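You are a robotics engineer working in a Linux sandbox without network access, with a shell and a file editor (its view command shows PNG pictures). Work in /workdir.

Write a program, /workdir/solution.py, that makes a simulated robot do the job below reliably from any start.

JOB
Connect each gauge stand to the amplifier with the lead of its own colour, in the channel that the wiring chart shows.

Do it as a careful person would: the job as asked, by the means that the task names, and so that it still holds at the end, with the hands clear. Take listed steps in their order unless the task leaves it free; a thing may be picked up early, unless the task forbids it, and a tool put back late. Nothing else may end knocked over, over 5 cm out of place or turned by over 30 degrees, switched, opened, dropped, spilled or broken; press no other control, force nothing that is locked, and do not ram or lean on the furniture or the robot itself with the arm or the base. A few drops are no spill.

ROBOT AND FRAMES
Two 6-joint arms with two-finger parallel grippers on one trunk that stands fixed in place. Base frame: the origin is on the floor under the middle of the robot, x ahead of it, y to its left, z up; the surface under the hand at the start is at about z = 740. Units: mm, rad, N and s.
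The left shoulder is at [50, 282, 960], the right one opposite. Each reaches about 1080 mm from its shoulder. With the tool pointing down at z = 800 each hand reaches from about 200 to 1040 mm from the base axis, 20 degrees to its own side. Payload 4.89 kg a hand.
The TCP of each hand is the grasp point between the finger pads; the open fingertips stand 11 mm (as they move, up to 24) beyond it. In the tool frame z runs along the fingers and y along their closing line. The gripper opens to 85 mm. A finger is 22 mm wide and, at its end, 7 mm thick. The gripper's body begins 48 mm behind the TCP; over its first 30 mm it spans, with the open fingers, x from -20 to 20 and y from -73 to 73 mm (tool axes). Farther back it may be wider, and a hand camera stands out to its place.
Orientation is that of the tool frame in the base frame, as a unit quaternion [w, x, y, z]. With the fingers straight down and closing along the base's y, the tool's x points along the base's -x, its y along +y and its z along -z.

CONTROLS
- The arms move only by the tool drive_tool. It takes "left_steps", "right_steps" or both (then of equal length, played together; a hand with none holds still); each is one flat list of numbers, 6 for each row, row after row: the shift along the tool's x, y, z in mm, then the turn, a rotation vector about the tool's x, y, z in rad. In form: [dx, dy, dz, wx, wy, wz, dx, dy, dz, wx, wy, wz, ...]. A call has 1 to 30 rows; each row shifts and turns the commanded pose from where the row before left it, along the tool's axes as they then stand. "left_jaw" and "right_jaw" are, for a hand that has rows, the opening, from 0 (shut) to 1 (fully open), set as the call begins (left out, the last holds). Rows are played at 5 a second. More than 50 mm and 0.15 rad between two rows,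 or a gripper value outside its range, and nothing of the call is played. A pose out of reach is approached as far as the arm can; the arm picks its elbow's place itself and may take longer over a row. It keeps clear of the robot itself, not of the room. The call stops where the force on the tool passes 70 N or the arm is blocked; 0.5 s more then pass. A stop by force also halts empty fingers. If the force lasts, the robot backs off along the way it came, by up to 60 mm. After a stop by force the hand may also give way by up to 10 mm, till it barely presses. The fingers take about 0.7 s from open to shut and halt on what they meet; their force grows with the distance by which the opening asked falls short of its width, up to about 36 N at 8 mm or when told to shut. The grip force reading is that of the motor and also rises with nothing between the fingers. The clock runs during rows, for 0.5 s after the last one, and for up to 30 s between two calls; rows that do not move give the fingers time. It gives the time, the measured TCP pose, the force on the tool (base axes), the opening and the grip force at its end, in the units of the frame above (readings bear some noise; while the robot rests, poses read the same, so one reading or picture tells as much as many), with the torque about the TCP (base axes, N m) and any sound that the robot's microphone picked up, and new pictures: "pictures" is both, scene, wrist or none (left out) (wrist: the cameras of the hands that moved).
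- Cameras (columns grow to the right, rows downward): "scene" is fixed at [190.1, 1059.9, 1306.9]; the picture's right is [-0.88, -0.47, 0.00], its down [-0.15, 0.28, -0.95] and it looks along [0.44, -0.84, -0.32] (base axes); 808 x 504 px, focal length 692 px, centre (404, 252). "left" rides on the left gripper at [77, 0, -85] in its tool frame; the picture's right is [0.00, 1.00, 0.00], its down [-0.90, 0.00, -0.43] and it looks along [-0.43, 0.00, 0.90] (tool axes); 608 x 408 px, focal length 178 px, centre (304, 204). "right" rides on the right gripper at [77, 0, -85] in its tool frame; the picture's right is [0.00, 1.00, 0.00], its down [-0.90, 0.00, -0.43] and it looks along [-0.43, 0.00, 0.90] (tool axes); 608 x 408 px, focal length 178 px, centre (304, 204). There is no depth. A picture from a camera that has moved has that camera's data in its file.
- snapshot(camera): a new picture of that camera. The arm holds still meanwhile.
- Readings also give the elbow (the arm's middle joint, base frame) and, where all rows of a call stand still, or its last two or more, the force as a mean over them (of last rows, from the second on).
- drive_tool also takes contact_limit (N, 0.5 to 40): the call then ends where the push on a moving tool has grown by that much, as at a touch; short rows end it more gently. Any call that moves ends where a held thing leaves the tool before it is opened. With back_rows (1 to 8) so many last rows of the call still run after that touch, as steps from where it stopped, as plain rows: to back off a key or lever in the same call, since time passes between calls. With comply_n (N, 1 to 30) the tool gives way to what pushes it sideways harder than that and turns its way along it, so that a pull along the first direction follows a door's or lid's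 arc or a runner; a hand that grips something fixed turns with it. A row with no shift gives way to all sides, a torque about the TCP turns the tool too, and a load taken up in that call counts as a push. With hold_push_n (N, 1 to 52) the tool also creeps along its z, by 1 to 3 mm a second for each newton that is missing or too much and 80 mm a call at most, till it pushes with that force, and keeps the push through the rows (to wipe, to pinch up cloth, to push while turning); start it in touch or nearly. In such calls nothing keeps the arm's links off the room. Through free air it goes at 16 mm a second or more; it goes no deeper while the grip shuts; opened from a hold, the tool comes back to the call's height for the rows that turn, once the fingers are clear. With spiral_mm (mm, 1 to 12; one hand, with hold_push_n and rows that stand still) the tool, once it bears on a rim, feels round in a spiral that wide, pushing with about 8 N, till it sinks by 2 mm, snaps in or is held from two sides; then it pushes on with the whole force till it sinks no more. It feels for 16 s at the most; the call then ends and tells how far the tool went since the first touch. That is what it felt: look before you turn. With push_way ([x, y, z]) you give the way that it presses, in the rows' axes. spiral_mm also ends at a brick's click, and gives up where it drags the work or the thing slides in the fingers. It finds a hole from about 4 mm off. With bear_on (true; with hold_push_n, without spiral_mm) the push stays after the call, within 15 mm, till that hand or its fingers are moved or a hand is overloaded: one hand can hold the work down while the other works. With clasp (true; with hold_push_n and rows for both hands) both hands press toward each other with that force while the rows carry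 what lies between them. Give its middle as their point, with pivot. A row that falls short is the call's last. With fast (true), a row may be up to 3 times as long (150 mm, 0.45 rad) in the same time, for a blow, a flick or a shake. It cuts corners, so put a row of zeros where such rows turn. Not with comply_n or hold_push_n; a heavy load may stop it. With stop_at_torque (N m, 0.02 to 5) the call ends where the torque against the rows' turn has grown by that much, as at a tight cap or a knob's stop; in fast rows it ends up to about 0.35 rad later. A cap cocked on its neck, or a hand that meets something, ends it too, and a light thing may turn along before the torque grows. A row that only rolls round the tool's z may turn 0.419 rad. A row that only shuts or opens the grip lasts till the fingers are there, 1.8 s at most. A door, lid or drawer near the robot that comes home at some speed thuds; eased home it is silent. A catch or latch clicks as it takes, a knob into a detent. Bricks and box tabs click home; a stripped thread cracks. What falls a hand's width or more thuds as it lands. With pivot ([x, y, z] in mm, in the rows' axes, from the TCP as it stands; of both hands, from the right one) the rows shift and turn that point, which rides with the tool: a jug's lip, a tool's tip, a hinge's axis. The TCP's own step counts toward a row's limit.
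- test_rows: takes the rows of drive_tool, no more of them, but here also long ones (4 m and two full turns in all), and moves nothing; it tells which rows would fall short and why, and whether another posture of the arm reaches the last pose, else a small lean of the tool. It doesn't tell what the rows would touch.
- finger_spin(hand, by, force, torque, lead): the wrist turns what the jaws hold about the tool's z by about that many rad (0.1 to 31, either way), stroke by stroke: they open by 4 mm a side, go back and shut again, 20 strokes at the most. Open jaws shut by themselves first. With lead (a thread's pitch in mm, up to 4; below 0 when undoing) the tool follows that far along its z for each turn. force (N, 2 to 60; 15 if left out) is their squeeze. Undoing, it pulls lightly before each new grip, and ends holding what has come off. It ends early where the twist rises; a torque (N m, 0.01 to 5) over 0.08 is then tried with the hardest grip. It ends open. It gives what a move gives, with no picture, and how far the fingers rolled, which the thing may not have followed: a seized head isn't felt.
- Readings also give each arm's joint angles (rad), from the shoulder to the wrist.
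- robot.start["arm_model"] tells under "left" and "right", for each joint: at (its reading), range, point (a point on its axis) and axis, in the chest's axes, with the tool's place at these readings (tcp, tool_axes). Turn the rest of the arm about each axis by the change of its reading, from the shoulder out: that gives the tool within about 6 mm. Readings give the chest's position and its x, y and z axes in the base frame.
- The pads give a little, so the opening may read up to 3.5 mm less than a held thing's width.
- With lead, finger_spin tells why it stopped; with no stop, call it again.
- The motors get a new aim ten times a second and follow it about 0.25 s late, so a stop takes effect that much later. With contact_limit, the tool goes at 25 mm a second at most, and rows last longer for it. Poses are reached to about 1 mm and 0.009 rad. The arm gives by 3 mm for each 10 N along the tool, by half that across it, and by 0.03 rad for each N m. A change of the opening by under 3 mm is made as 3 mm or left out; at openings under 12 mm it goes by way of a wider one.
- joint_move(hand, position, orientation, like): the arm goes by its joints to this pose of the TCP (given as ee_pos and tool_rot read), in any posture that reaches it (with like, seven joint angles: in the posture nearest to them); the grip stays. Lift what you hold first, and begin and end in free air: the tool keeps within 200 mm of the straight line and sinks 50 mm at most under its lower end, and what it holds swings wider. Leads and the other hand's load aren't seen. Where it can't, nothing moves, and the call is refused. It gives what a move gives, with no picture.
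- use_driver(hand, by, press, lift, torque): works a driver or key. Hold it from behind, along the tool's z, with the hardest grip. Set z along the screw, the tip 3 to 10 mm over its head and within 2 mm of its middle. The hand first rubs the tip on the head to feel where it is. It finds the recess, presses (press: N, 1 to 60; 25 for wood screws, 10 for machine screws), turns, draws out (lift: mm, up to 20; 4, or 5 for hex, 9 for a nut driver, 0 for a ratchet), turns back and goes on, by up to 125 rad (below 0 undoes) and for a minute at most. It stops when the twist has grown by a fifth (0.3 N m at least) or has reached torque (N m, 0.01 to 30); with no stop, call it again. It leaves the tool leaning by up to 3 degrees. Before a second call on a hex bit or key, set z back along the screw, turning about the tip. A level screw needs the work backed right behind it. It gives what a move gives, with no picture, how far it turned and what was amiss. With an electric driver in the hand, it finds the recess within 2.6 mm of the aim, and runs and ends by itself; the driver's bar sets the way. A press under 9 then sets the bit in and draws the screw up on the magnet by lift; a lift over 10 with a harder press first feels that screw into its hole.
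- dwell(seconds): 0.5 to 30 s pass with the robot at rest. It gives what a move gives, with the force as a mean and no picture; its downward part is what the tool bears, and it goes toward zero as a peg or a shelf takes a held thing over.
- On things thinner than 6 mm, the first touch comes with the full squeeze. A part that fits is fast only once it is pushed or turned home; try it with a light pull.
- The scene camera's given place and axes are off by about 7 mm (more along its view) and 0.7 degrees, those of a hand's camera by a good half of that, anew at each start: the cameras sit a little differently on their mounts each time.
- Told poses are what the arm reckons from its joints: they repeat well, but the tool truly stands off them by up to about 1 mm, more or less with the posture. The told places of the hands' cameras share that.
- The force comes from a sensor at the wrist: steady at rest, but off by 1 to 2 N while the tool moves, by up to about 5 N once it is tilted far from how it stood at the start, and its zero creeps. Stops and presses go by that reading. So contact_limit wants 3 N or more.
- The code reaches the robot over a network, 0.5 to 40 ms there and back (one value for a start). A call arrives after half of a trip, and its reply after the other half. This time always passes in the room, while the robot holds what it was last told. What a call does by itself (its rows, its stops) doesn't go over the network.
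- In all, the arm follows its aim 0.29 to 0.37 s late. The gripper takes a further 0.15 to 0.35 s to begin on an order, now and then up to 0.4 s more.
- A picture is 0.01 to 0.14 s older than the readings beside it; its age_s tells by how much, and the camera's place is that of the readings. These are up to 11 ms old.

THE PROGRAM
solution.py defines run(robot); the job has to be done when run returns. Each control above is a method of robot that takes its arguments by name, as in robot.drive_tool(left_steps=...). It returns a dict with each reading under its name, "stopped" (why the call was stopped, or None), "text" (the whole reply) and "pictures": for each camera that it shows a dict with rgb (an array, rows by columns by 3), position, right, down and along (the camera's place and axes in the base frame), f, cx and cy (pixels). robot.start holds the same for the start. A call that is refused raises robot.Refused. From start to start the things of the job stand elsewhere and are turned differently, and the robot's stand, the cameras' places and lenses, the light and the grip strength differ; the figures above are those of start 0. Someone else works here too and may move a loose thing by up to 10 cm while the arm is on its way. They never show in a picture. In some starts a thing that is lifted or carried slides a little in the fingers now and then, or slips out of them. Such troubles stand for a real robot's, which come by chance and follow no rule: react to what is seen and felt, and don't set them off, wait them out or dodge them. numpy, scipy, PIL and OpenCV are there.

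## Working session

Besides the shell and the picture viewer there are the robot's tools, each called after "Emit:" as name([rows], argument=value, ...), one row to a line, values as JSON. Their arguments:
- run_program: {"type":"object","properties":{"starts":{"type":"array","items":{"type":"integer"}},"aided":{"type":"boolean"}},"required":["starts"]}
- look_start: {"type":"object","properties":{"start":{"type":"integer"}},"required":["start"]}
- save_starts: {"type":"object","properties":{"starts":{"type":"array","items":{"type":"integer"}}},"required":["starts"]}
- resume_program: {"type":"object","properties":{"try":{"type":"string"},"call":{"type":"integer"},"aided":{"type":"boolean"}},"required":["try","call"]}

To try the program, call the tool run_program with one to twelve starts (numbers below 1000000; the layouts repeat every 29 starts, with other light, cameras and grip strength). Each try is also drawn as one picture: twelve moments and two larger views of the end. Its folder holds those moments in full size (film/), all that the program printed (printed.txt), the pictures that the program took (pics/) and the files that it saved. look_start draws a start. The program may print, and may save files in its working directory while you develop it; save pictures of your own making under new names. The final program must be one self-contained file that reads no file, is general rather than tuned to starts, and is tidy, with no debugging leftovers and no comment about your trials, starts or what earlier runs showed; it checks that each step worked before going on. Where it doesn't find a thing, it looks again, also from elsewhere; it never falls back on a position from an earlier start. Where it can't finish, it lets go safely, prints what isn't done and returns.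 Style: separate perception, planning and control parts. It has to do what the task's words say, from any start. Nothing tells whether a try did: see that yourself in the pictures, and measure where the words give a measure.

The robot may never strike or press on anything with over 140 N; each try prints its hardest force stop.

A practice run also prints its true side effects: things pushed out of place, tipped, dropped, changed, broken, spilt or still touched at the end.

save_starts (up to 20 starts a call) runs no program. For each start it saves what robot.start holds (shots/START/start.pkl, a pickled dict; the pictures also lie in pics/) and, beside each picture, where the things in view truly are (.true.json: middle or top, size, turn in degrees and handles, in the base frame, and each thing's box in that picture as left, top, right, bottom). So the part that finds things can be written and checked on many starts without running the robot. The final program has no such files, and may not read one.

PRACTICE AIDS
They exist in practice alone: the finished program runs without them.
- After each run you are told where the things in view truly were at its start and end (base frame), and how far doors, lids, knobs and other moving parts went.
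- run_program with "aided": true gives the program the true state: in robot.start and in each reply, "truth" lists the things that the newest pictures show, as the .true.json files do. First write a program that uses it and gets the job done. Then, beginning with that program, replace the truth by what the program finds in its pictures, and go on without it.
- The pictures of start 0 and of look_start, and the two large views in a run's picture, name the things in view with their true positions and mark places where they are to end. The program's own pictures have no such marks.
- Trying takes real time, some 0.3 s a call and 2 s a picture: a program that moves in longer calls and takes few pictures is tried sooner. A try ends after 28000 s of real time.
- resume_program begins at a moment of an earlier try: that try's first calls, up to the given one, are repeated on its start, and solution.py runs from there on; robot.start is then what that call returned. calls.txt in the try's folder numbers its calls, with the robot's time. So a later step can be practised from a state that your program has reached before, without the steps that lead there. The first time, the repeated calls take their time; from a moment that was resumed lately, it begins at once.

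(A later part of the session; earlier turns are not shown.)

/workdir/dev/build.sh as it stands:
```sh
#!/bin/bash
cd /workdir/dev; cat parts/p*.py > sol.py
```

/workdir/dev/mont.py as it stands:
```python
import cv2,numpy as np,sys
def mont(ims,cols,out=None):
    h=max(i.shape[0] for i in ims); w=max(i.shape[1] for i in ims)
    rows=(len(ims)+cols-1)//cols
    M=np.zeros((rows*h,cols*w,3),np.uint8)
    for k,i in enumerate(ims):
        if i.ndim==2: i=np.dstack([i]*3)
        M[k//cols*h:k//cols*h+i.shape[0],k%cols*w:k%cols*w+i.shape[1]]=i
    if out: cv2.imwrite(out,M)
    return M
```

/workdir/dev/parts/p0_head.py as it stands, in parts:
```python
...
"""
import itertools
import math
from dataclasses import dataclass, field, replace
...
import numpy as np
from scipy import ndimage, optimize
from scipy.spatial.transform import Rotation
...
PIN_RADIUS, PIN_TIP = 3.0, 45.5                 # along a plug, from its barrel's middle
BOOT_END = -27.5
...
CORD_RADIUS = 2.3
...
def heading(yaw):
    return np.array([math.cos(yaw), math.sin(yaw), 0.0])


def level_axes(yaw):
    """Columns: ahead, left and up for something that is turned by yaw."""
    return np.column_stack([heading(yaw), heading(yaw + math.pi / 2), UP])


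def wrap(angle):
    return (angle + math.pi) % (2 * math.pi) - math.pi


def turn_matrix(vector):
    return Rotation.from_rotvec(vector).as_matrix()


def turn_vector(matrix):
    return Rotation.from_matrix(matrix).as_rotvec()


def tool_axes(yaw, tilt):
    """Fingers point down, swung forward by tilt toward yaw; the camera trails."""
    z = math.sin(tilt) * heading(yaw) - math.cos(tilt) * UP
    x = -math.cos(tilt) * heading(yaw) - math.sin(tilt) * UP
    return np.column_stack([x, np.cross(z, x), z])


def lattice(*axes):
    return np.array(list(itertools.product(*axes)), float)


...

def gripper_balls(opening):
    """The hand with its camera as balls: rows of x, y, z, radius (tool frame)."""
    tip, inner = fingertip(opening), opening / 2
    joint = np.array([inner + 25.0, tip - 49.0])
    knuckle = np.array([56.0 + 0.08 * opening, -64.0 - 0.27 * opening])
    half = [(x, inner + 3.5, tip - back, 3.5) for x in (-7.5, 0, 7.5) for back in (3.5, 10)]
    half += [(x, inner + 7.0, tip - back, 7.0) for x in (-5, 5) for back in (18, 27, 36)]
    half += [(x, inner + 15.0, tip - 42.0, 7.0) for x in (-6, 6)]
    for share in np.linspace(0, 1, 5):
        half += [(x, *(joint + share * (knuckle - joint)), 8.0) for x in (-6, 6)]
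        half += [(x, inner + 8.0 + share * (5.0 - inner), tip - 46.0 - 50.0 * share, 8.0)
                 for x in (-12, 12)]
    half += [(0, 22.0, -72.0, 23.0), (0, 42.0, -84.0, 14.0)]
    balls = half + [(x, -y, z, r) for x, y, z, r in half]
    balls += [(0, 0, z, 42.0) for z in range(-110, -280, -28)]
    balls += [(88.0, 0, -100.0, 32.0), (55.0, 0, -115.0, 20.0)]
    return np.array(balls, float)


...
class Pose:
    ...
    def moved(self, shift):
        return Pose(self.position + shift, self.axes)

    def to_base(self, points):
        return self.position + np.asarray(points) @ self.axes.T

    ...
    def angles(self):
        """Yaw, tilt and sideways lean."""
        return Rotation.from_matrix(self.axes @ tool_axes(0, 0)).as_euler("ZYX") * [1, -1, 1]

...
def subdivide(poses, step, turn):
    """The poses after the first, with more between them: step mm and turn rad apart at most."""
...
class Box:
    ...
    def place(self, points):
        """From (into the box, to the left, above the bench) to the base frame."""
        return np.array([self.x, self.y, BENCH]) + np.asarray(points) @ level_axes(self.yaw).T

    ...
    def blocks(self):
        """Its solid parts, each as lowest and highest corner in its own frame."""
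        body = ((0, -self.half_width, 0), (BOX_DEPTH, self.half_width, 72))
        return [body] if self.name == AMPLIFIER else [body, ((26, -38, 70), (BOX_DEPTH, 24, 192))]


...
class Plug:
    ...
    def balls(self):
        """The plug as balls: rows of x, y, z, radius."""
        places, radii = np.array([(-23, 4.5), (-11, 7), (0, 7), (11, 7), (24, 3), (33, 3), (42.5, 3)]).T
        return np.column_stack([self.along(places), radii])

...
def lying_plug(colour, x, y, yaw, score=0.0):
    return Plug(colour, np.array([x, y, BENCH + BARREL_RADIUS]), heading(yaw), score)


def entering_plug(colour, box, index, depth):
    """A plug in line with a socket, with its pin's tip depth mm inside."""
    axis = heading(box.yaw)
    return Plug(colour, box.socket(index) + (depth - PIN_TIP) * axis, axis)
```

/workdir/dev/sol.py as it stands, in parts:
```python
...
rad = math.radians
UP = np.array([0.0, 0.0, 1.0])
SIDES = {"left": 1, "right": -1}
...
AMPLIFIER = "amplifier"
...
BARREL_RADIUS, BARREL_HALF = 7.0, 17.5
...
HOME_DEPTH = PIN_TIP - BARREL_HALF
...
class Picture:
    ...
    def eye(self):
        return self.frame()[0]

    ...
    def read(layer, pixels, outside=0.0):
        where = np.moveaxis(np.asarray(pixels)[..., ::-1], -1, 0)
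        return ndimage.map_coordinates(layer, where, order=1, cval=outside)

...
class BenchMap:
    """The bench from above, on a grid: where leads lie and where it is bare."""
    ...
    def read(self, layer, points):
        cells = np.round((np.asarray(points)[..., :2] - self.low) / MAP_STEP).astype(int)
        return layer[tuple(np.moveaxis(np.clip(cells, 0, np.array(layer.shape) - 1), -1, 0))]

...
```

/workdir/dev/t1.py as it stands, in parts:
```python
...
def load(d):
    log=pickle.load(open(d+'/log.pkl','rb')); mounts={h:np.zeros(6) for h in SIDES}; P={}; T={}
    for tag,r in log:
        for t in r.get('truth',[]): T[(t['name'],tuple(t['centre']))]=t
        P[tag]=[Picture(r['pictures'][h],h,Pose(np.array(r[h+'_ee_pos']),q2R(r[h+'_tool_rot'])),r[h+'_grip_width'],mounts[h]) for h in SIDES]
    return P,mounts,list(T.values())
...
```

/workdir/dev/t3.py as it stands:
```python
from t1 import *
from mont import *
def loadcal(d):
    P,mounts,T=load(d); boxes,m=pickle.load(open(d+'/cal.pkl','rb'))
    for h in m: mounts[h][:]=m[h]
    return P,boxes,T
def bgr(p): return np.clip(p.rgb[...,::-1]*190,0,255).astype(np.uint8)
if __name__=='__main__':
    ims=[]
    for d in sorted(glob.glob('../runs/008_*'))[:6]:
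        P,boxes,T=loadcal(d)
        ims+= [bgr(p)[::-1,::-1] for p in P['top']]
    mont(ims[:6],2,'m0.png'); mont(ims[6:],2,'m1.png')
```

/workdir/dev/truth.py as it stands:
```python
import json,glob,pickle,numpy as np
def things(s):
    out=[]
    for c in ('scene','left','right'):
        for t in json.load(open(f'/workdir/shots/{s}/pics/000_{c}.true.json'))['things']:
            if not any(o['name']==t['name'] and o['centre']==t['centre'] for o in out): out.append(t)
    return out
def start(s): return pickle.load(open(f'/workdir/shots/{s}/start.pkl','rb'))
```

View /workdir/dev/m0.png

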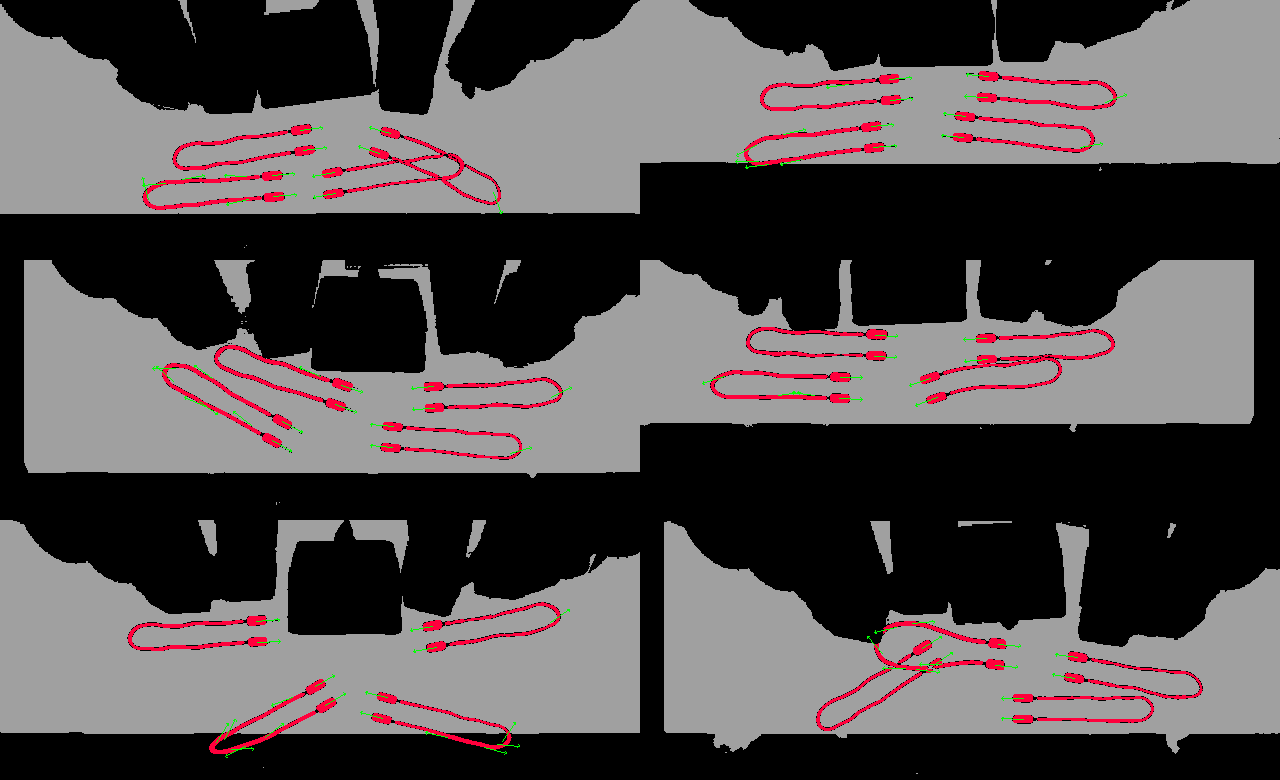

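```bash
cd /workdir/dev; cat > parts/p5_plan.py <<'EOF'
# ----------------------------------------------------------------------------
# Planning: reach, room, grips and the next move
# ----------------------------------------------------------------------------

TILTS = (rad(20), rad(12), rad(28), rad(6), rad(35))
LONGEST_SPAN = 440.0        # between the two plugs of a lead, with the cord still slack
HOVER = 55.0                # above a grip, where the hand takes its close look
RELEASE_OPENING = 26.0


class Reach:
    """What one arm reaches without stretching out straight or leaving its posture."""

    def __init__(self, model, chest, chest_axes):
        frame = Pose(np.array(chest, float), np.array(chest_axes, float).T)
        self.rest = np.array(model["at"])
        self.limits = np.array(model["range"], float)
        self.limits[3, 0] = 0.4
        self.limits[6] *= 0.96
        self.points = frame.to_base(model["point"])
        self.axes = np.array(model["axis"]) @ frame.axes.T
        self.tool = Pose(frame.to_base(model["tcp"]), frame.axes @ np.array(model["tool_axes"]).T)

    def _forward(self, joints):
        turn, shift, points, axes = np.eye(3), np.zeros(3), [], []
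        steps = turn_matrix(self.axes * (joints - self.rest)[:, None])
        for point, axis, step in zip(self.points, self.axes, steps):
            points.append(turn @ point + shift)
            axes.append(turn @ axis)
            shift, turn = turn @ (point - step @ point) + shift, turn @ step
        return Pose(turn @ self.tool.position + shift, turn @ self.tool.axes), np.array(points), np.array(axes)

    def covers(self, pose):
        joints = self.rest.copy()
        joints[6] += pose.angles[0]
        for _ in range(25):
            tool, points, axes = self._forward(joints)
            miss = np.r_[(pose.position - tool.position) / 300, turn_vector(pose.axes @ tool.axes.T)]
            if np.abs(miss).max() < 2e-3:
                return True
            slopes = np.vstack([np.cross(axes, tool.position - points).T / 300, axes.T])
            change = slopes.T @ np.linalg.solve(slopes @ slopes.T + 1e-3 * np.eye(6), miss)
            joints = np.clip(joints + change * min(1, 0.4 / np.abs(change).max()), *self.limits.T)
        return False


@dataclass(frozen=True)
class Grip:
    """How a hand takes a lying plug.

    skew turns the fingers against the plug, which falls in line as they shut;
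    along is the place on the plug, from its barrel's middle toward the pin.
    """
    hand: str
    tilt: float
    skew: float = 0.0
    along: float = 0.0

    @property
    def turn(self):
        """How far the plug swings as the fingers shut."""
        return wrap(2 * self.skew) / 2

    @property
    def on_barrel(self):
        return abs(self.along) < BARREL_HALF

    @property
    def can_insert(self):
        return -8 <= self.along <= 0 and abs(self.skew) < math.pi / 2

    @property
    def opening(self):
        return 29.0 + 26.0 * abs(self.turn)

    def pose(self, plug):
        """The fingertips end just above the bench and short of the barrel's front."""
        axes = tool_axes(plug.yaw + self.skew, self.tilt)
        ahead = heading(plug.yaw + self.skew)
        front, rear = np.array([(-11, 0, 24), (11, 0, 24)]) @ axes.T
        return Pose(plug.along(self.along) + (11.5 - front @ ahead) * ahead
                    + (0.7 - BARREL_RADIUS - rear[2]) * UP, axes)

    def held(self, plug):
        """The plug as it lies once the fingers have shut."""
        axis = heading(plug.yaw + self.turn)
        return replace(plug, centre=plug.along(self.along) - self.along * axis, axis=axis)

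    def carrying(self, plug):
        """The hand's pose with the plug, already in line with the fingers, at this place."""
        return replace(self, skew=self.skew - self.turn).pose(plug)

    def footprint(self, plug):
        """Points of the bench that the fingertips sweep as they shut."""
        sideways = np.arange(9.0, self.opening / 2 + 9, 2)
        points = lattice(np.arange(-13, 11, 2), np.r_[sideways, -sideways], [0])
        points = plug.along(self.along) + points @ level_axes(plug.yaw + self.skew).T
        return points[np.abs((points - plug.centre) @ heading(plug.yaw + math.pi / 2)) > 11]


def grips_by_preference():
    """Every grip that is worth trying, each with its cost, the plainest first."""
    grips = []
    for hand, (rank, tilt), back, turn, along in itertools.product(
            SIDES, enumerate(TILTS), (0, math.pi), (0, 18, -18, 32, -32, 46, -46), (0, -6, 7, 33, -40, -60)):
        if abs(along) < BARREL_HALF or (abs(turn) <= 32 and tilt < rad(30)):
            cost = 6 * rank + 1.5 * abs(turn) + 0.8 * abs(along) + 4 * back
            grips.append((cost, Grip(hand, tilt, wrap(back + rad(turn)), along)))
    return sorted(grips, key=lambda entry: entry[0])


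@dataclass
class Move:
    """Take a plug, then either put it in its socket or lay it at a better spot."""
    plug: Plug
    grip: Grip
    socket: tuple
    spot: Plug = None
    cost: float = 0.0


@dataclass
class Scene:
    """What is known of the bench. A socket is (box name, index)."""
    boxes: dict = field(default_factory=dict)
    wanted: dict = field(default_factory=dict)      # socket to lead colour
    done: set = field(default_factory=set)
    loose: list = field(default_factory=list)
    bench: BenchMap = None

    def entering(self, socket, depth):
        return entering_plug(self.wanted[socket], self.boxes[socket[0]], socket[1], depth)

    def seated(self):
        return [self.entering(socket, HOME_DEPTH) for socket in self.done]

    def free_sockets(self, colour):
        return [socket for socket, own in self.wanted.items() if own == colour and socket not in self.done]

    def room(self, balls, but=None):
        """The least gap between some balls and the boxes and plugs, but for one plug."""
        gaps = [np.inf]
        for box in self.boxes.values():
            local = box.local(balls[:, :3])
            for low, high in box.blocks():
                gaps.append((np.linalg.norm(local - np.clip(local, low, high), axis=1) - balls[:, 3]).min())
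        plugs = self.seated() + [plug for plug in self.loose if plug is not but]
        if plugs:
            others = np.vstack([plug.balls() for plug in plugs])
            apart = np.linalg.norm(balls[:, None, :3] - others[:, :3], axis=2)
            gaps.append((apart - balls[:, 3:] - others[:, 3]).min())
        return min(gaps)

    def hand_room(self, pose, opening, held=None, but=None):
        """The same for a hand at a pose, with a held plug (tool frame) if there is one."""
        balls = gripper_balls(opening)
        if held is not None:
            balls = np.vstack([balls, held.balls()])
        return self.room(np.column_stack([pose.to_base(balls[:, :3]), balls[:, 3]]), but)

    def route(self, start, goal, opening, held=None, but=None):
        """Poses from start to goal: straight if there is room, else higher or farther out."""
        ends = min(self.hand_room(pose, opening, held, but) for pose in (start, goal))
        best = (-np.inf, None)
        for lift, back in sorted(itertools.product((0, 30, 80, 160), (0, 30, 70)), key=sum):
            top = min(start.position[2], goal.position[2]) + lift
            vias = [pose.moved([-back, 0, max(0, top - pose.position[2])]) for pose in (start, goal)]
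            poses = [start, *vias, goal] if lift or back else [start, goal]
            room = min(self.hand_room(pose, opening, held, but) for pose in subdivide(poses, 15, 0.12))
            if room >= min(14, ends - 1):
                return poses[1:]
            best = max(best, (room, poses[1:]), key=lambda entry: entry[0])
        return best[1]


class Planner:
    """Chooses grips, spots and the order of the work."""

    def __init__(self, scene, reach):
        self.scene, self.reach = scene, reach
        self.grips = grips_by_preference()
        self.failures = []      # (plug, grip) of tries that came to nothing

    def cords_under(self, plug, grip, bench):
        return bench.read(bench.cords, grip.footprint(plug)).sum()

    def can_pick(self, plug, grip, but):
        pose = grip.pose(plug)
        return (abs(pose.angles[0]) < rad(150)
                and self.scene.hand_room(pose, grip.opening, but=but) > 2.5
                and self.scene.hand_room(pose.moved(HOVER * UP), grip.opening, but=but) > 4
                and self.scene.hand_room(pose.moved(HOVER / 2 * UP), grip.opening, but=but) > 2.5
                and (not grip.turn or self.scene.room(grip.held(plug).balls(), but) > 2)
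                and self.reach[grip.hand].covers(pose)
                and self.reach[grip.hand].covers(pose.moved(HOVER * UP)))

    def can_insert(self, grip, socket):
        pose = grip.carrying(self.scene.entering(socket, HOME_DEPTH))
        return (grip.can_insert and self.scene.hand_room(pose, RELEASE_OPENING) > 1
                and self.reach[grip.hand].covers(pose))

    def pick_options(self, plug, bench, usable, but):
        """The grips that can take a plug, each with its cost, the plainest first."""
        for cost, grip in self.grips:
            if not usable(grip) or self.cords_under(plug, grip, bench) > 3:
                continue
            tried = sum(other.colour == plug.colour and old == grip
                        and np.linalg.norm(other.centre - plug.centre) < 8 for other, old in self.failures)
            if not tried and self.can_pick(plug, grip, but):
                yield cost, grip

    def direct(self, plug, socket, bench, but, plain=False):
        """The best grip that takes a plug straight to its socket, as a move; else None."""
        verdicts = {}

        def usable(grip):
            if not grip.can_insert or (plain and (grip.skew or grip.along)):
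                return False
            key = (grip.hand, grip.tilt, grip.along)
            if key not in verdicts:
                verdicts[key] = self.can_insert(grip, socket)
            return verdicts[key]

        moves = []
        for cost, grip in itertools.islice(self.pick_options(plug, bench, usable, but), 2):
            across = -SIDES[grip.hand] * (plug.centre[1] + self.scene.entering(socket, 0).centre[1])
            moves.append(Move(plug, grip, socket, None, cost + 0.02 * max(0, across)))
        return min(moves, key=lambda move: move.cost, default=None)

    def spot_for(self, plug, grip, socket, but):
        """A bare place that this hand reaches and from which the plug can go to its socket."""
        bench, target = self.scene.bench, self.scene.entering(socket, 0)
        anchors = [other.centre for other in self.scene.seated() if other.colour == plug.colour]
        places = lattice(np.arange(520, 900, 12), np.arange(-420, 421, 20), rad(30) * np.arange(-4, 5))
        costs = (np.linalg.norm(places[:, :2] - plug.centre[:2], axis=1)
                 + 0.5 * np.linalg.norm(places[:, :2] - target.centre[:2], axis=1)
                 + 70 * np.abs(wrap(places[:, 2] - plug.yaw)))
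        ahead, left, _ = np.vstack([lattice(range(-24, 25, 4), range(-28, 29, 4), [0]),
                                    lattice(range(-48, 53, 4), (-8, -4, 0, 4, 8), [0])]).T
        cos, sin = np.cos(places[:, 2:]), np.sin(places[:, 2:])
        points = np.stack([places[:, :1] + cos * ahead - sin * left,
                           places[:, 1:2] + sin * ahead + cos * left], axis=-1)
        costs += 25 * (~bench.read(bench.bare, points)).sum(axis=1)
        for index in np.argsort(costs)[:400]:
            spot = lying_plug(plug.colour, *places[index])
            if (all(np.linalg.norm(spot.centre - anchor) < LONGEST_SPAN - 70 for anchor in anchors)
                    and self.scene.hand_room(grip.carrying(spot), 45, but=but) > 8
                    and self.can_pick(spot, replace(grip, skew=grip.skew - grip.turn), but)
                    and self.direct(spot, socket, bench, but, plain=True)):
                return spot
        return None

    def relay(self, plug, socket):
        """A move that only brings a plug to a better spot; else None."""
        options = self.pick_options(plug, self.scene.bench, lambda grip: True, plug)
        for cost, grip in itertools.islice(options, 4):
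            spot = self.spot_for(plug, grip, socket, plug)
            if spot is not None:
                return Move(plug, grip, socket, spot, cost + 90)
        return None

    def urgency(self, plug, socket):
        """Low for what should go first.

        Plugged cords hang over what lies near the boxes, so that goes first. A lead's first
        plug goes to the socket nearer to its cord, which leaves the second plug in peace.
        """
        depth = -self.scene.boxes[AMPLIFIER].local(plug.centre)[0]
        return depth + 0.2 * np.linalg.norm(plug.along(-100) - self.scene.entering(socket, 0).centre)

    def next_move(self):
        pairs = [(self.urgency(plug, socket), plug, socket)
                 for plug in self.scene.loose for socket in self.scene.free_sockets(plug.colour)]
        best = (np.inf, None)
        for urgency, plug, socket in sorted(pairs, key=lambda pair: pair[0]):
            if urgency >= best[0]:
                break
            move = self.direct(plug, socket, self.scene.bench, plug)
            if move is None and urgency + 90 < best[0]:
                move = self.relay(plug, socket)
            if move is not None and urgency + move.cost < best[0]:
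                best = (urgency + move.cost, move)
        return best[1]


EOF
./build.sh; cat > t6.py <<'EOF'
from t3 import *
import truth
st=truth.start(0)
reach={h:Reach(st['arm_model'][h],st['chest position'],st['chest axes']) for h in SIDES}
def desc(m): return '%s(%.0f,%.0f,%.0f)->%s %s t%.0f s%.0f a%.0f%s'%(m.plug.colour[0],*m.plug.centre[:2],np.degrees(m.plug.yaw),m.socket[0][0]+str(m.socket[1]+1),m.grip.hand[0].upper(),np.degrees(m.grip.tilt),np.degrees(m.grip.skew),m.grip.along,'' if m.spot is None else ' RELAY(%.0f,%.0f,%.0f)'%(*m.spot.centre[:2],np.degrees(m.spot.yaw)))
for d in sorted(glob.glob('../runs/008_*')):
    P,boxes,T=loadcal(d); t0=time.time()
    st=pickle.load(open(d+'/log.pkl','rb'))[0][1]
    reach={h:Reach(st['arm_model'][h],st['chest position'],st['chest axes']) for h in SIDES}
    sc=Scene(boxes); sc.bench=BenchMap(P['top'],boxes,[])
    for c,k in dict(red=1,blue=3,yellow=0,green=2).items():
        sc.wanted[(c,0)]=c; sc.wanted[(AMPLIFIER,k)]=c; sc.loose+=sc.bench.plugs(c,0.55)[:2]
    pl=Planner(sc,reach); print(d,{n[0]:(round(b.x),round(b.y),round(np.degrees(b.yaw))) for n,b in boxes.items()})
    while sc.loose:
        t0=time.time(); m=pl.next_move()
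        if m is None: print('   stuck',[(p.colour,p.centre.round()) for p in sc.loose]); break
        print('   ',desc(m),'%.1fs'%(time.time()-t0))
        sc.loose=[p for p in sc.loose if p is not m.plug]
        if m.spot: sc.loose.append(m.spot)
        else: sc.done.add(m.socket)
EOF
python3 t6.py
```

```text
../runs/008_start13 {'a': (805, 3, 8), 'r': (795, 312, -12), 'y': (782, -169, -6), 'g': (840, -307, -18), 'b': (781, 181, 1)}
    b(739,38,-82)->b1 L t20 s0 a0 0.0s
    g(732,-142,74)->g1 R t20 s-18 a0 0.1s
    b(697,31,-81)->a4 R t20 s0 a0 0.0s
    y(648,95,-84)->a1 L t20 s0 a0 0.4s
    r(654,-30,99)->a2 L t20 s0 a0 0.3s
    y(606,91,-85)->y1 R t20 s0 a0 0.3s
    g(692,-120,70)->a3 L t20 s-180 a7 RELAY(736,-40,90) 0.3s
    g(736,-40,90)->a3 L t20 s0 a0 0.0s
    r(612,-32,100)->r1 L t20 s0 a0 0.0s
../runs/008_start16 {'a': (876, 47, 1), 'r': (908, 357, -9), 'y': (884, -130, 0), 'g': (926, -234, -7), 'b': (874, 213, 10)}
    b(798,138,-86)->b1 L t20 s0 a0 0.4s
    g(803,-55,86)->g1 R t20 s0 a0 0.4s
    g(846,-59,85)->a3 R t28 s-32 a0 0.3s
    b(840,141,-86)->a4 L t28 s32 a0 0.1s
    r(766,-12,83)->a2 L t20 s0 a0 0.0s
    y(746,177,-84)->a1 L t20 s0 a0 0.0s
    r(724,-8,84)->r1 L t20 s0 a0 0.0s
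    y(704,171,-84)->y1 L t20 s0 a0 0.0s
../runs/008_start2 {'a': (784, -97, -1), 'r': (842, 212, 16), 'y': (824, -289, 7), 'g': (800, -417, 10), 'b': (818, 67, 9)}
    g(745,-228,93)->g1 R t20 s-18 a0 0.9s
    b(709,-31,-109)->b1 L t20 s0 a0 0.8s
    g(703,-230,93)->a3 R t20 s-18 a0 0.6s
    y(675,74,-119)->a1 L t20 s0 a0 0.5s
    r(666,-148,84)->a2 R t20 s0 a0 0.5s
    r(623,-146,85)->r1 L t20 s0 a0 0.8s
    y(639,95,-120)->y1 R t20 s32 a0 0.8s
   stuck [('blue', array([749., -44., 747.]))]
../runs/008_start22 {'a': (882, 99, 2), 'r': (933, 406, -2), 'y': (888, -90, -7), 'g': (881, -217, -7), 'b': (869, 291, 3)}
    b(807,170,-93)->b1 L t20 s0 a0 0.8s
    g(841,-53,93)->g1 R t28 s-32 a0 0.4s
    y(764,238,-91)->a1 L t20 s0 a0 0.7s
    r(763,58,109)->a2 L t20 s0 a0 0.7s
    y(723,239,-92)->y1 L t20 s0 a0 0.6s
    r(723,45,109)->r1 L t20 s0 a0 0.7s
   stuck [('blue', array([849., 168., 747.])), ('green', array([800., -55., 747.]))]
../runs/008_start30 {'a': (779, -50, 0), 'r': (823, 266, 2), 'y': (824, -217, -13), 'g': (857, -358, -8), 'b': (849, 138, 4)}
    b(796,126,-86)->b1 L t20 s18 a0 5.0s
    g(744,-233,101)->g1 R t20 s-18 a0 5.5s
    b(755,124,-87)->a4 L t20 s0 a0 0.5s
    y(665,9,-59)->a1 L t20 s0 a0 0.4s
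    g(786,-226,99)->a3 L t20 s-162 a7 RELAY(700,-180,90) 0.5s
    g(700,-180,90)->a3 L t6 s0 a0 0.1s
    r(643,-136,75)->a2 R t20 s0 a0 0.0s
    y(629,-13,-59)->y1 R t20 s0 a0 0.0s
    r(602,-125,76)->r1 L t20 s0 a0 0.0s
../runs/008_start8 {'a': (807, -100, 4), 'r': (767, 206, -10), 'y': (760, -287, -8), 'g': (776, -400, -8), 'b': (821, 74, 2)}
    b(742,74,-58)->b1 L t20 s0 a0 0.1s
    y(709,-72,-97)->a1 L t20 s0 a0 0.2s
    g(682,-230,80)->g1 R t20 s0 a0 0.4s
    b(708,52,-56)->a4 R t20 s0 a0 0.3s
    y(751,-78,-96)->y1 R t12 s32 a0 0.3s
    r(643,-129,90)->a2 R t20 s0 a0 0.5s
    g(724,-237,81)->a3 L t20 s-180 a0 RELAY(712,-160,90) 0.4s
    g(712,-160,90)->a3 L t6 s0 a0 0.1s
    r(601,-128,89)->r1 L t20 s0 a0 0.0s
```

```bash
cd /workdir/dev; python3 - <<'EOF'
p='parts/p0_head.py'; s=open(p).read()
s=s.replace("import itertools\n","import functools\nimport itertools\n")
s=s.replace("def gripper_balls(opening):","@functools.lru_cache(maxsize=None)\ndef gripper_balls(opening):")
s=s.replace('''    return np.column_stack([x, np.cross(z, x), z])''','''    return np.column_stack([x, heading(yaw + math.pi / 2), z])''')
s=s.replace("(-23, 4.5), (-11, 7), (0, 7), (11, 7), (24, 3), (33, 3), (42.5, 3)]).T","(-24, 4), (-12, 7), (-6, 7), (0, 7), (6, 7), (12, 7),\n                                  (24, 3), (33, 3), (42.5, 3)]).T")
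open(p,'w').write(s)
EOF
cat > parts/p5_plan.py <<'EOF'
# ----------------------------------------------------------------------------
# Planning: reach, room, grips and the next move
# ----------------------------------------------------------------------------

TILTS = (rad(20), rad(12), rad(28), rad(6), rad(35))
LONGEST_SPAN = 400.0        # between the two plugs of a lead, with the cord still slack
HOVER = 55.0                # above a grip, where the hand takes its close look
RELEASE_OPENING = 26.0
RELAY_COST = 90.0


class Reach:
    """What one arm reaches without stretching out straight or leaving its posture."""

    def __init__(self, model, chest, chest_axes):
        frame = Pose(np.array(chest, float), np.array(chest_axes, float).T)
        self.rest = np.array(model["at"])
        self.limits = np.array(model["range"], float)
        self.limits[3, 0] = 0.4
        self.limits[6] *= 0.96
        self.points = frame.to_base(model["point"])
        self.axes = np.array(model["axis"]) @ frame.axes.T
        self.tool = Pose(frame.to_base(model["tcp"]), frame.axes @ np.array(model["tool_axes"]).T)

    def _forward(self, joints):
        turn, shift, points, axes = np.eye(3), np.zeros(3), [], []
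        steps = turn_matrix(self.axes * (joints - self.rest)[:, None])
        for point, axis, step in zip(self.points, self.axes, steps):
            points.append(turn @ point + shift)
            axes.append(turn @ axis)
            shift, turn = turn @ (point - step @ point) + shift, turn @ step
        return Pose(turn @ self.tool.position + shift, turn @ self.tool.axes), np.array(points), np.array(axes)

    def covers(self, pose):
        joints = self.rest.copy()
        joints[6] += pose.angles[0]
        for _ in range(14):
            tool, points, axes = self._forward(joints)
            miss = np.r_[(pose.position - tool.position) / 300, turn_vector(pose.axes @ tool.axes.T)]
            if np.abs(miss).max() < 3e-3:
                return True
            slopes = np.vstack([np.cross(axes, tool.position - points).T / 300, axes.T])
            change = slopes.T @ np.linalg.solve(slopes @ slopes.T + 1e-3 * np.eye(6), miss)
            joints = np.clip(joints + change * min(1, 0.5 / np.abs(change).max()), *self.limits.T)
        return False


@dataclass(frozen=True)
class Grip:
    """How the fingers take a lying plug.

    skew turns them against the plug, which falls in line as they shut; along is
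    the place on the plug, from its barrel's middle toward the pin; slack is how
    much wider than needed they open.
    """
    tilt: float
    skew: float = 0.0
    along: float = 0.0
    slack: float = 15.0

    @property
    def turn(self):
        """How far the plug swings as the fingers shut."""
        return wrap(2 * self.skew) / 2

    @property
    def thickness(self):
        return 2 * (PIN_RADIUS if self.along > BARREL_HALF else
                    CORD_RADIUS if self.along < BOOT_END else BARREL_RADIUS)

    @property
    def can_insert(self):
        return -8 <= self.along <= 0 and abs(self.skew) < math.pi / 2

    @property
    def opening(self):
        return round(self.thickness / math.cos(self.turn) + 21 * abs(math.tan(self.turn)) + self.slack)

    def pose(self, plug):
        """The fingertips end just above the bench and short of the barrel's front."""
        axes = tool_axes(plug.yaw + self.skew, self.tilt)
        ahead = heading(plug.yaw + self.skew)
        front, rear = np.array([(-11, 0, 24), (11, 0, 24)]) @ axes.T
        return Pose(plug.along(self.along) + (11.5 - front @ ahead) * ahead
                    + (0.7 - BARREL_RADIUS - rear[2]) * UP, axes)

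    def held(self, plug):
        """The plug as it lies once the fingers have shut."""
        axis = heading(plug.yaw + self.turn)
        return replace(plug, centre=plug.along(self.along) - self.along * axis, axis=axis)

    def shut(self):
        """The same grip once the plug has fallen in line."""
        return replace(self, skew=self.skew - self.turn, slack=Grip.slack)

    def footprint(self, plug):
        """Points of the bench that the fingertips sweep as they shut, beside the plug itself."""
        sideways = np.arange(5.0, self.opening / 2 + 9, 2)
        points = lattice(np.arange(-13, 11, 2), np.r_[sideways, -sideways], [0])
        points = plug.along(self.along) + points @ level_axes(plug.yaw + self.skew).T
        return points[np.abs((points - plug.centre) @ heading(plug.yaw + math.pi / 2)) > 11.5]


def grips_by_preference():
    """Every grip that is worth trying, each with its cost, the plainest first."""
    grips = []
    for (rank, tilt), back, turn, along, slack in itertools.product(
            enumerate(TILTS), (0, math.pi), (0, 18, -18, 32, -32, 46, -46),
            (0, -6, 7, 33, 38, -42, -60), (15, 8)):
        cost = 6 * rank + 1.5 * abs(turn) + 1.1 * abs(along) + 4 * back + 2 * (15 - slack)
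        grips.append((cost, Grip(tilt, wrap(back + rad(turn)), along, slack)))
    return sorted(grips, key=lambda entry: entry[0])


def hand_balls(pose, opening, held=None):
    """A hand at a pose as balls, with a held plug (given in the tool frame) if there is one."""
    balls = gripper_balls(opening)
    if held is not None:
        balls = np.vstack([balls, held.balls()])
    return np.column_stack([pose.to_base(balls[:, :3]), balls[:, 3]])


def ball_gap(some, others):
    return (spatial.distance.cdist(some[:, :3], others[:, :3]) - some[:, 3:] - others[:, 3]).min()


@dataclass
class Move:
    """Take a plug, then either put it in its socket or lay it at a better spot."""
    plug: Plug
    hand: str
    grip: Grip
    socket: tuple
    cost: float
    spot: Plug = None


@dataclass
class Scene:
    """What is known of the bench. A socket is (box name, index)."""
    boxes: dict = field(default_factory=dict)
    wanted: dict = field(default_factory=dict)      # socket to lead colour
    done: set = field(default_factory=set)
    loose: list = field(default_factory=list)
    bench: BenchMap = None

    def entering(self, socket, depth):
        return entering_plug(self.wanted[socket], self.boxes[socket[0]], socket[1], depth)

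    def seated(self):
        return [self.entering(socket, HOME_DEPTH) for socket in self.done]

    def free_sockets(self, colour):
        return [socket for socket, own in self.wanted.items() if own == colour and socket not in self.done]


class Obstacles:
    """The boxes and plugs of a scene, but for the one plug that is being handled."""

    def __init__(self, scene, handled=None):
        blocks = [(box, block) for box in scene.boxes.values() for block in box.blocks()]
        self.origins = np.array([box.place([0, 0, 0]) for box, _ in blocks])[:, None]
        self.axes = np.array([level_axes(box.yaw) for box, _ in blocks])
        self.low, self.high = np.array([block for _, block in blocks]).transpose(1, 0, 2)[:, :, None]
        self.plugs = [plug.balls() for plug in scene.seated() + scene.loose if plug is not handled]

    def room(self, balls):
        """The least gap between some balls and any obstacle."""
        local = (balls[:, :3] - self.origins) @ self.axes
        gap = (np.linalg.norm(local - np.clip(local, self.low, self.high), axis=2) - balls[:, 3]).min()
        return min(gap, ball_gap(balls, np.vstack(self.plugs))) if self.plugs else gap

    def route(self, start, goal, opening, held=None):
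        """Poses from start to goal: straight if there is room, else higher or farther out."""
        ends = min(self.room(hand_balls(pose, opening, held)) for pose in (start, goal))
        best = (-np.inf, None)
        for lift, back in sorted(itertools.product((0, 30, 80, 160), (0, 30, 70)), key=sum):
            top = min(start.position[2], goal.position[2]) + lift
            vias = [pose.moved([-back, 0, max(0, top - pose.position[2])]) for pose in (start, goal)]
            poses = [start, *vias, goal] if lift or back else [start, goal]
            room = min(self.room(hand_balls(pose, opening, held)) for pose in subdivide(poses, 15, 0.12))
            if room >= min(14, ends - 1):
                return poses[1:]
            best = max(best, (room, poses[1:]), key=lambda entry: entry[0])
        return best[1]


class Planner:
    """Chooses grips, spots and the order of the work."""

    def __init__(self, scene, reach):
        self.scene, self.reach = scene, reach
        self.grips = grips_by_preference()
        self.failures = []      # moves that came to nothing

    def picks(self, plug, obstacles, bench, usable=lambda grip: True):
        """The grips that have room at a plug and trap no cord, with their costs, the plainest first."""
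        failed = {move.grip for move in self.failures if move.plug.colour == plug.colour
                  and np.linalg.norm(move.plug.centre - plug.centre) < 8}
        for cost, grip in self.grips:
            if grip in failed or abs(wrap(plug.yaw + grip.skew)) > rad(150) or not usable(grip):
                continue
            balls = hand_balls(grip.pose(plug), grip.opening)
            if (all(obstacles.room(balls + [0, 0, lift, 0]) > 2.5 for lift in (0, HOVER / 2, HOVER))
                    and ball_gap(balls, plug.balls()) > 2.5
                    and bench.read(bench.cords, grip.footprint(plug)).sum() <= 3
                    and (not grip.turn or obstacles.room(grip.held(plug).balls()) > 2)):
                yield cost, grip

    def hands_for(self, *poses):
        """The hands that reach all these poses, the nearer one first."""
        side = sum(pose.position[1] - 300 * pose.axes[1, 2] for pose in poses)
        return [hand for hand in sorted(SIDES, key=lambda hand: -SIDES[hand] * side)
                if all(self.reach[hand].covers(pose) for pose in poses)]

    def direct(self, plug, socket, obstacles, bench, plain=False):
        """The best move that takes a plug straight to its socket, or None."""
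        home, fixed = self.scene.entering(socket, HOME_DEPTH), Obstacles(replace(self.scene, loose=[]))

        def usable(grip):
            return grip.can_insert and not (plain and (grip.skew or grip.along))

        for cost, grip in itertools.islice(self.picks(plug, obstacles, bench, usable), 16):
            pick, insert = grip.pose(plug), grip.shut().pose(home)
            if fixed.room(hand_balls(insert, RELEASE_OPENING)) > 1:
                for hand in self.hands_for(pick.moved(HOVER * UP), pick, insert):
                    return Move(plug, hand, grip, socket, cost)
        return None

    def spot_for(self, move, obstacles):
        """A bare place that the move's hand reaches and from which the plug can go to its socket."""
        plug, bench = move.plug, self.scene.bench
        places = lattice(np.arange(520, 900, 12), np.arange(-420, 421, 20), rad(30) * np.arange(-4, 5))
        costs = (np.linalg.norm(places[:, :2] - plug.centre[:2], axis=1)
                 + 0.5 * np.linalg.norm(places[:, :2] - self.scene.entering(move.socket, 0).centre[:2], axis=1)
                 + 70 * np.abs(wrap(places[:, 2] - plug.yaw)))
        for other in self.scene.seated():
            if other.colour == plug.colour:
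                costs += 20 * np.clip(np.linalg.norm(places[:, :2] - other.centre[:2], axis=1) - LONGEST_SPAN,
                                      0, None)
        ahead, left, _ = np.vstack([lattice(range(-24, 25, 4), range(-28, 29, 4), [0]),
                                    lattice(range(-48, 53, 4), (-8, -4, 0, 4, 8), [0])]).T
        cos, sin = np.cos(places[:, 2:]), np.sin(places[:, 2:])
        points = np.stack([places[:, :1] + cos * ahead - sin * left,
                           places[:, 1:2] + sin * ahead + cos * left], axis=-1)
        costs += 25 * (~bench.read(bench.bare, points)).sum(axis=1)
        grip = move.grip.shut()
        for index in np.argsort(costs)[:300]:
            spot = lying_plug(plug.colour, *places[index])
            pose = grip.pose(spot)
            if (abs(wrap(spot.yaw + grip.skew)) < rad(150)
                    and obstacles.room(hand_balls(Grip(TILTS[0]).pose(spot), 29)) > 14
                    and obstacles.room(np.vstack([hand_balls(pose, grip.opening), spot.balls()])) > 6
                    and self.reach[move.hand].covers(pose.moved(HOVER * UP))
                    and self.direct(spot, move.socket, obstacles, bench, plain=True)):
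                return spot
        return None

    def relay(self, plug, socket, obstacles):
        """A move that only brings a plug to a better spot, or None."""
        for cost, grip in itertools.islice(self.picks(plug, obstacles, self.scene.bench), 12):
            pick = grip.pose(plug)
            for hand in self.hands_for(pick.moved(HOVER * UP), pick):
                move = Move(plug, hand, grip, socket, cost + RELAY_COST)
                move.spot = self.spot_for(move, obstacles)
                if move.spot is not None:
                    return move
        return None

    def hindrance(self, plug, socket):
        """How much harder other plugs are to take once this socket is filled."""
        home = self.scene.entering(socket, HOME_DEPTH)
        overhang = np.column_stack([home.along(np.arange(-60, 16, 12.0)), np.full(7, 12.0)])
        total = 0.0
        for other in self.scene.loose:
            if other is not plug and np.linalg.norm(other.centre - home.centre) < 150:
                options = list(itertools.islice(self.picks(other, Obstacles(self.scene, other), self.scene.bench), 8))
                left = [cost for cost, grip in options
                        if ball_gap(hand_balls(grip.pose(other), grip.opening), overhang) > 0]
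                total += left[0] - options[0][0] if left else 200
        return total

    def urgency(self, plug, socket):
        """Low for what should go first.

        Plugged cords hang over what lies near the boxes, so that goes first. A lead's first
        plug goes to the socket nearer to its cord, which leaves the second plug in peace.
        """
        depth = -self.scene.boxes[AMPLIFIER].local(plug.centre)[0]
        return 2 * depth + 0.3 * np.linalg.norm(plug.along(-100) - self.scene.entering(socket, 0).centre)

    def next_move(self):
        pairs = [(self.urgency(plug, socket), plug, socket)
                 for plug in self.scene.loose for socket in self.scene.free_sockets(plug.colour)]
        best = (np.inf, None)
        for urgency, plug, socket in sorted(pairs, key=lambda pair: pair[0]):
            if urgency >= best[0]:
                break
            obstacles = Obstacles(self.scene, plug)
            move = self.direct(plug, socket, obstacles, self.scene.bench)
            if move is not None:
                move.cost += self.hindrance(plug, socket)
            elif urgency + RELAY_COST < best[0]:
                move = self.relay(plug, socket, obstacles)
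            if move is not None and urgency + move.cost < best[0]:
                best = (urgency + move.cost, move)
        return best[1]


EOF
sed -i 's/from scipy import ndimage, optimize$/from scipy import ndimage, optimize, spatial/' parts/p0_head.py; ./build.sh
sed -i "s/m.grip.hand\[0\].upper()/m.hand[0].upper()/; s/'%s(%.0f,%.0f,%.0f)->%s %s t%.0f s%.0f a%.0f%s'/'%s(%.0f,%.0f,%.0f)->%s %s t%.0f s%.0f a%.0f o%d%s'/; s/m.grip.along,''/m.grip.along,m.grip.opening,''/" t6.py
python3 - <<'EOF'
p='/workdir/dev/t6.py'; s=open(p).read()
s=s.replace("        if m.spot:","        k=np.linalg.norm(np.cross(sc.bench.points-m.plug.centre,m.plug.axis),axis=2)<12; k&=np.linalg.norm(sc.bench.points-m.plug.along(-60),axis=2)<110; sc.bench.cords[k]=0; sc.bench.bare[k]=1\n        if m.spot:")
open(p,'w').write(s)
EOF
python3 t6.py
```

```text
../runs/008_start13 {'a': (805, 3, 8), 'r': (795, 312, -12), 'y': (782, -169, -6), 'g': (840, -307, -18), 'b': (781, 181, 1)}
    b(739,38,-82)->b1 L t20 s0 a0 o29 0.0s
    g(732,-142,74)->g1 R t20 s-18 a0 o37 0.0s
    b(697,31,-81)->a4 L t20 s0 a0 o29 0.0s
    y(648,95,-84)->a1 L t20 s0 a0 o29 0.3s
    r(654,-30,99)->a2 L t20 s0 a0 o29 0.2s
    g(692,-120,70)->a3 R t20 s0 a0 o29 0.0s
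    y(606,91,-85)->y1 L t20 s0 a0 o29 0.0s
    r(612,-32,100)->r1 L t20 s0 a0 o29 0.0s
../runs/008_start16 {'a': (876, 47, 1), 'r': (908, 357, -9), 'y': (884, -130, 0), 'g': (926, -234, -7), 'b': (874, 213, 10)}
    g(846,-59,85)->g1 R t28 s-32 a0 o45 0.3s
    b(840,141,-86)->b1 L t35 s32 a0 o45 0.0s
    g(803,-55,86)->a3 R t20 s0 a0 o29 0.0s
    b(798,138,-86)->a4 L t20 s0 a0 o29 0.0s
    r(766,-12,83)->a2 R t20 s0 a0 o29 0.0s
    y(746,177,-84)->a1 L t20 s0 a0 o29 0.0s
    r(724,-8,84)->r1 L t20 s0 a0 o29 0.0s
    y(704,171,-84)->y1 L t20 s0 a0 o29 0.0s
../runs/008_start2 {'a': (784, -97, -1), 'r': (842, 212, 16), 'y': (824, -289, 7), 'g': (800, -417, 10), 'b': (818, 67, 9)}
    g(745,-228,93)->g1 R t20 s-18 a0 o37 0.3s
    b(709,-31,-109)->b1 L t20 s0 a0 o29 0.2s
    g(703,-230,93)->a3 R t20 s-18 a0 o37 0.3s
    b(749,-44,-109)->a4 R t28 s162 a0 o37 RELAY(700,-60,-120) 0.2s
    b(700,-60,-120)->a4 L t20 s0 a0 o29 0.0s
    y(675,74,-119)->a1 L t20 s0 a0 o29 0.0s
    r(666,-148,84)->a2 R t20 s0 a0 o29 0.0s
    r(623,-146,85)->r1 L t20 s0 a0 o29 7.6s
    y(639,95,-120)->y1 L t20 s0 a0 o29 RELAY(676,40,-60) 8.1s
    y(676,40,-60)->y1 R t20 s0 a0 o29 0.0s
../runs/008_start22 {'a': (882, 99, 2), 'r': (933, 406, -2), 'y': (888, -90, -7), 'g': (881, -217, -7), 'b': (869, 291, 3)}
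    b(807,170,-93)->b1 L t20 s0 a0 o29 0.4s
    g(841,-53,93)->g1 R t28 s-32 a0 o45 0.4s
    b(849,168,-93)->a4 L t28 s134 a0 o57 RELAY(796,140,-90) 0.4s
    r(763,58,109)->a2 L t20 s0 a0 o29 0.7s
    b(796,140,-90)->a4 L t20 s0 a0 o29 0.1s
    y(764,238,-91)->a1 L t20 s0 a0 o29 0.3s
    g(800,-55,94)->a3 L t12 s0 a33 o21 RELAY(772,20,90) 0.2s
    g(772,20,90)->a3 R t20 s0 a0 o29 0.0s
    y(723,239,-92)->y1 L t20 s0 a0 o29 0.0s
    r(723,45,109)->r1 L t20 s0 a0 o29 0.0s
../runs/008_start30 {'a': (779, -50, 0), 'r': (823, 266, 2), 'y': (824, -217, -13), 'g': (857, -358, -8), 'b': (849, 138, 4)}
    b(796,126,-86)->a4 L t20 s18 a0 o37 8.6s
    b(755,124,-87)->b1 L t20 s0 a0 o29 8.0s
    g(744,-233,101)->g1 R t20 s-18 a0 o37 8.2s
    g(786,-226,99)->a3 R t20 s-162 a7 o37 RELAY(688,-180,120) 0.8s
    g(688,-180,120)->a3 L t6 s0 a0 o29 0.1s
    y(665,9,-59)->a1 L t20 s0 a0 o29 0.0s
    r(643,-136,75)->a2 R t20 s0 a0 o29 0.0s
    y(629,-13,-59)->y1 R t20 s0 a0 o29 0.0s
    r(602,-125,76)->r1 L t20 s0 a0 o29 0.0s
../runs/008_start8 {'a': (807, -100, 4), 'r': (767, 206, -10), 'y': (760, -287, -8), 'g': (776, -400, -8), 'b': (821, 74, 2)}
    b(742,74,-58)->b1 L t20 s0 a0 o29 0.0s
    y(751,-78,-96)->a1 L t20 s32 a-6 o45 0.0s
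    g(724,-237,81)->g1 R t28 s-32 a0 o45 0.0s
    b(708,52,-56)->a4 L t20 s0 a0 o29 0.0s
    y(709,-72,-97)->y1 L t28 s0 a0 o29 0.0s
    g(682,-230,80)->a3 R t20 s0 a0 o29 0.0s
    r(643,-129,90)->a2 R t20 s0 a0 o29 0.0s
    r(601,-128,89)->r1 R t20 s0 a0 o29 0.0s
```

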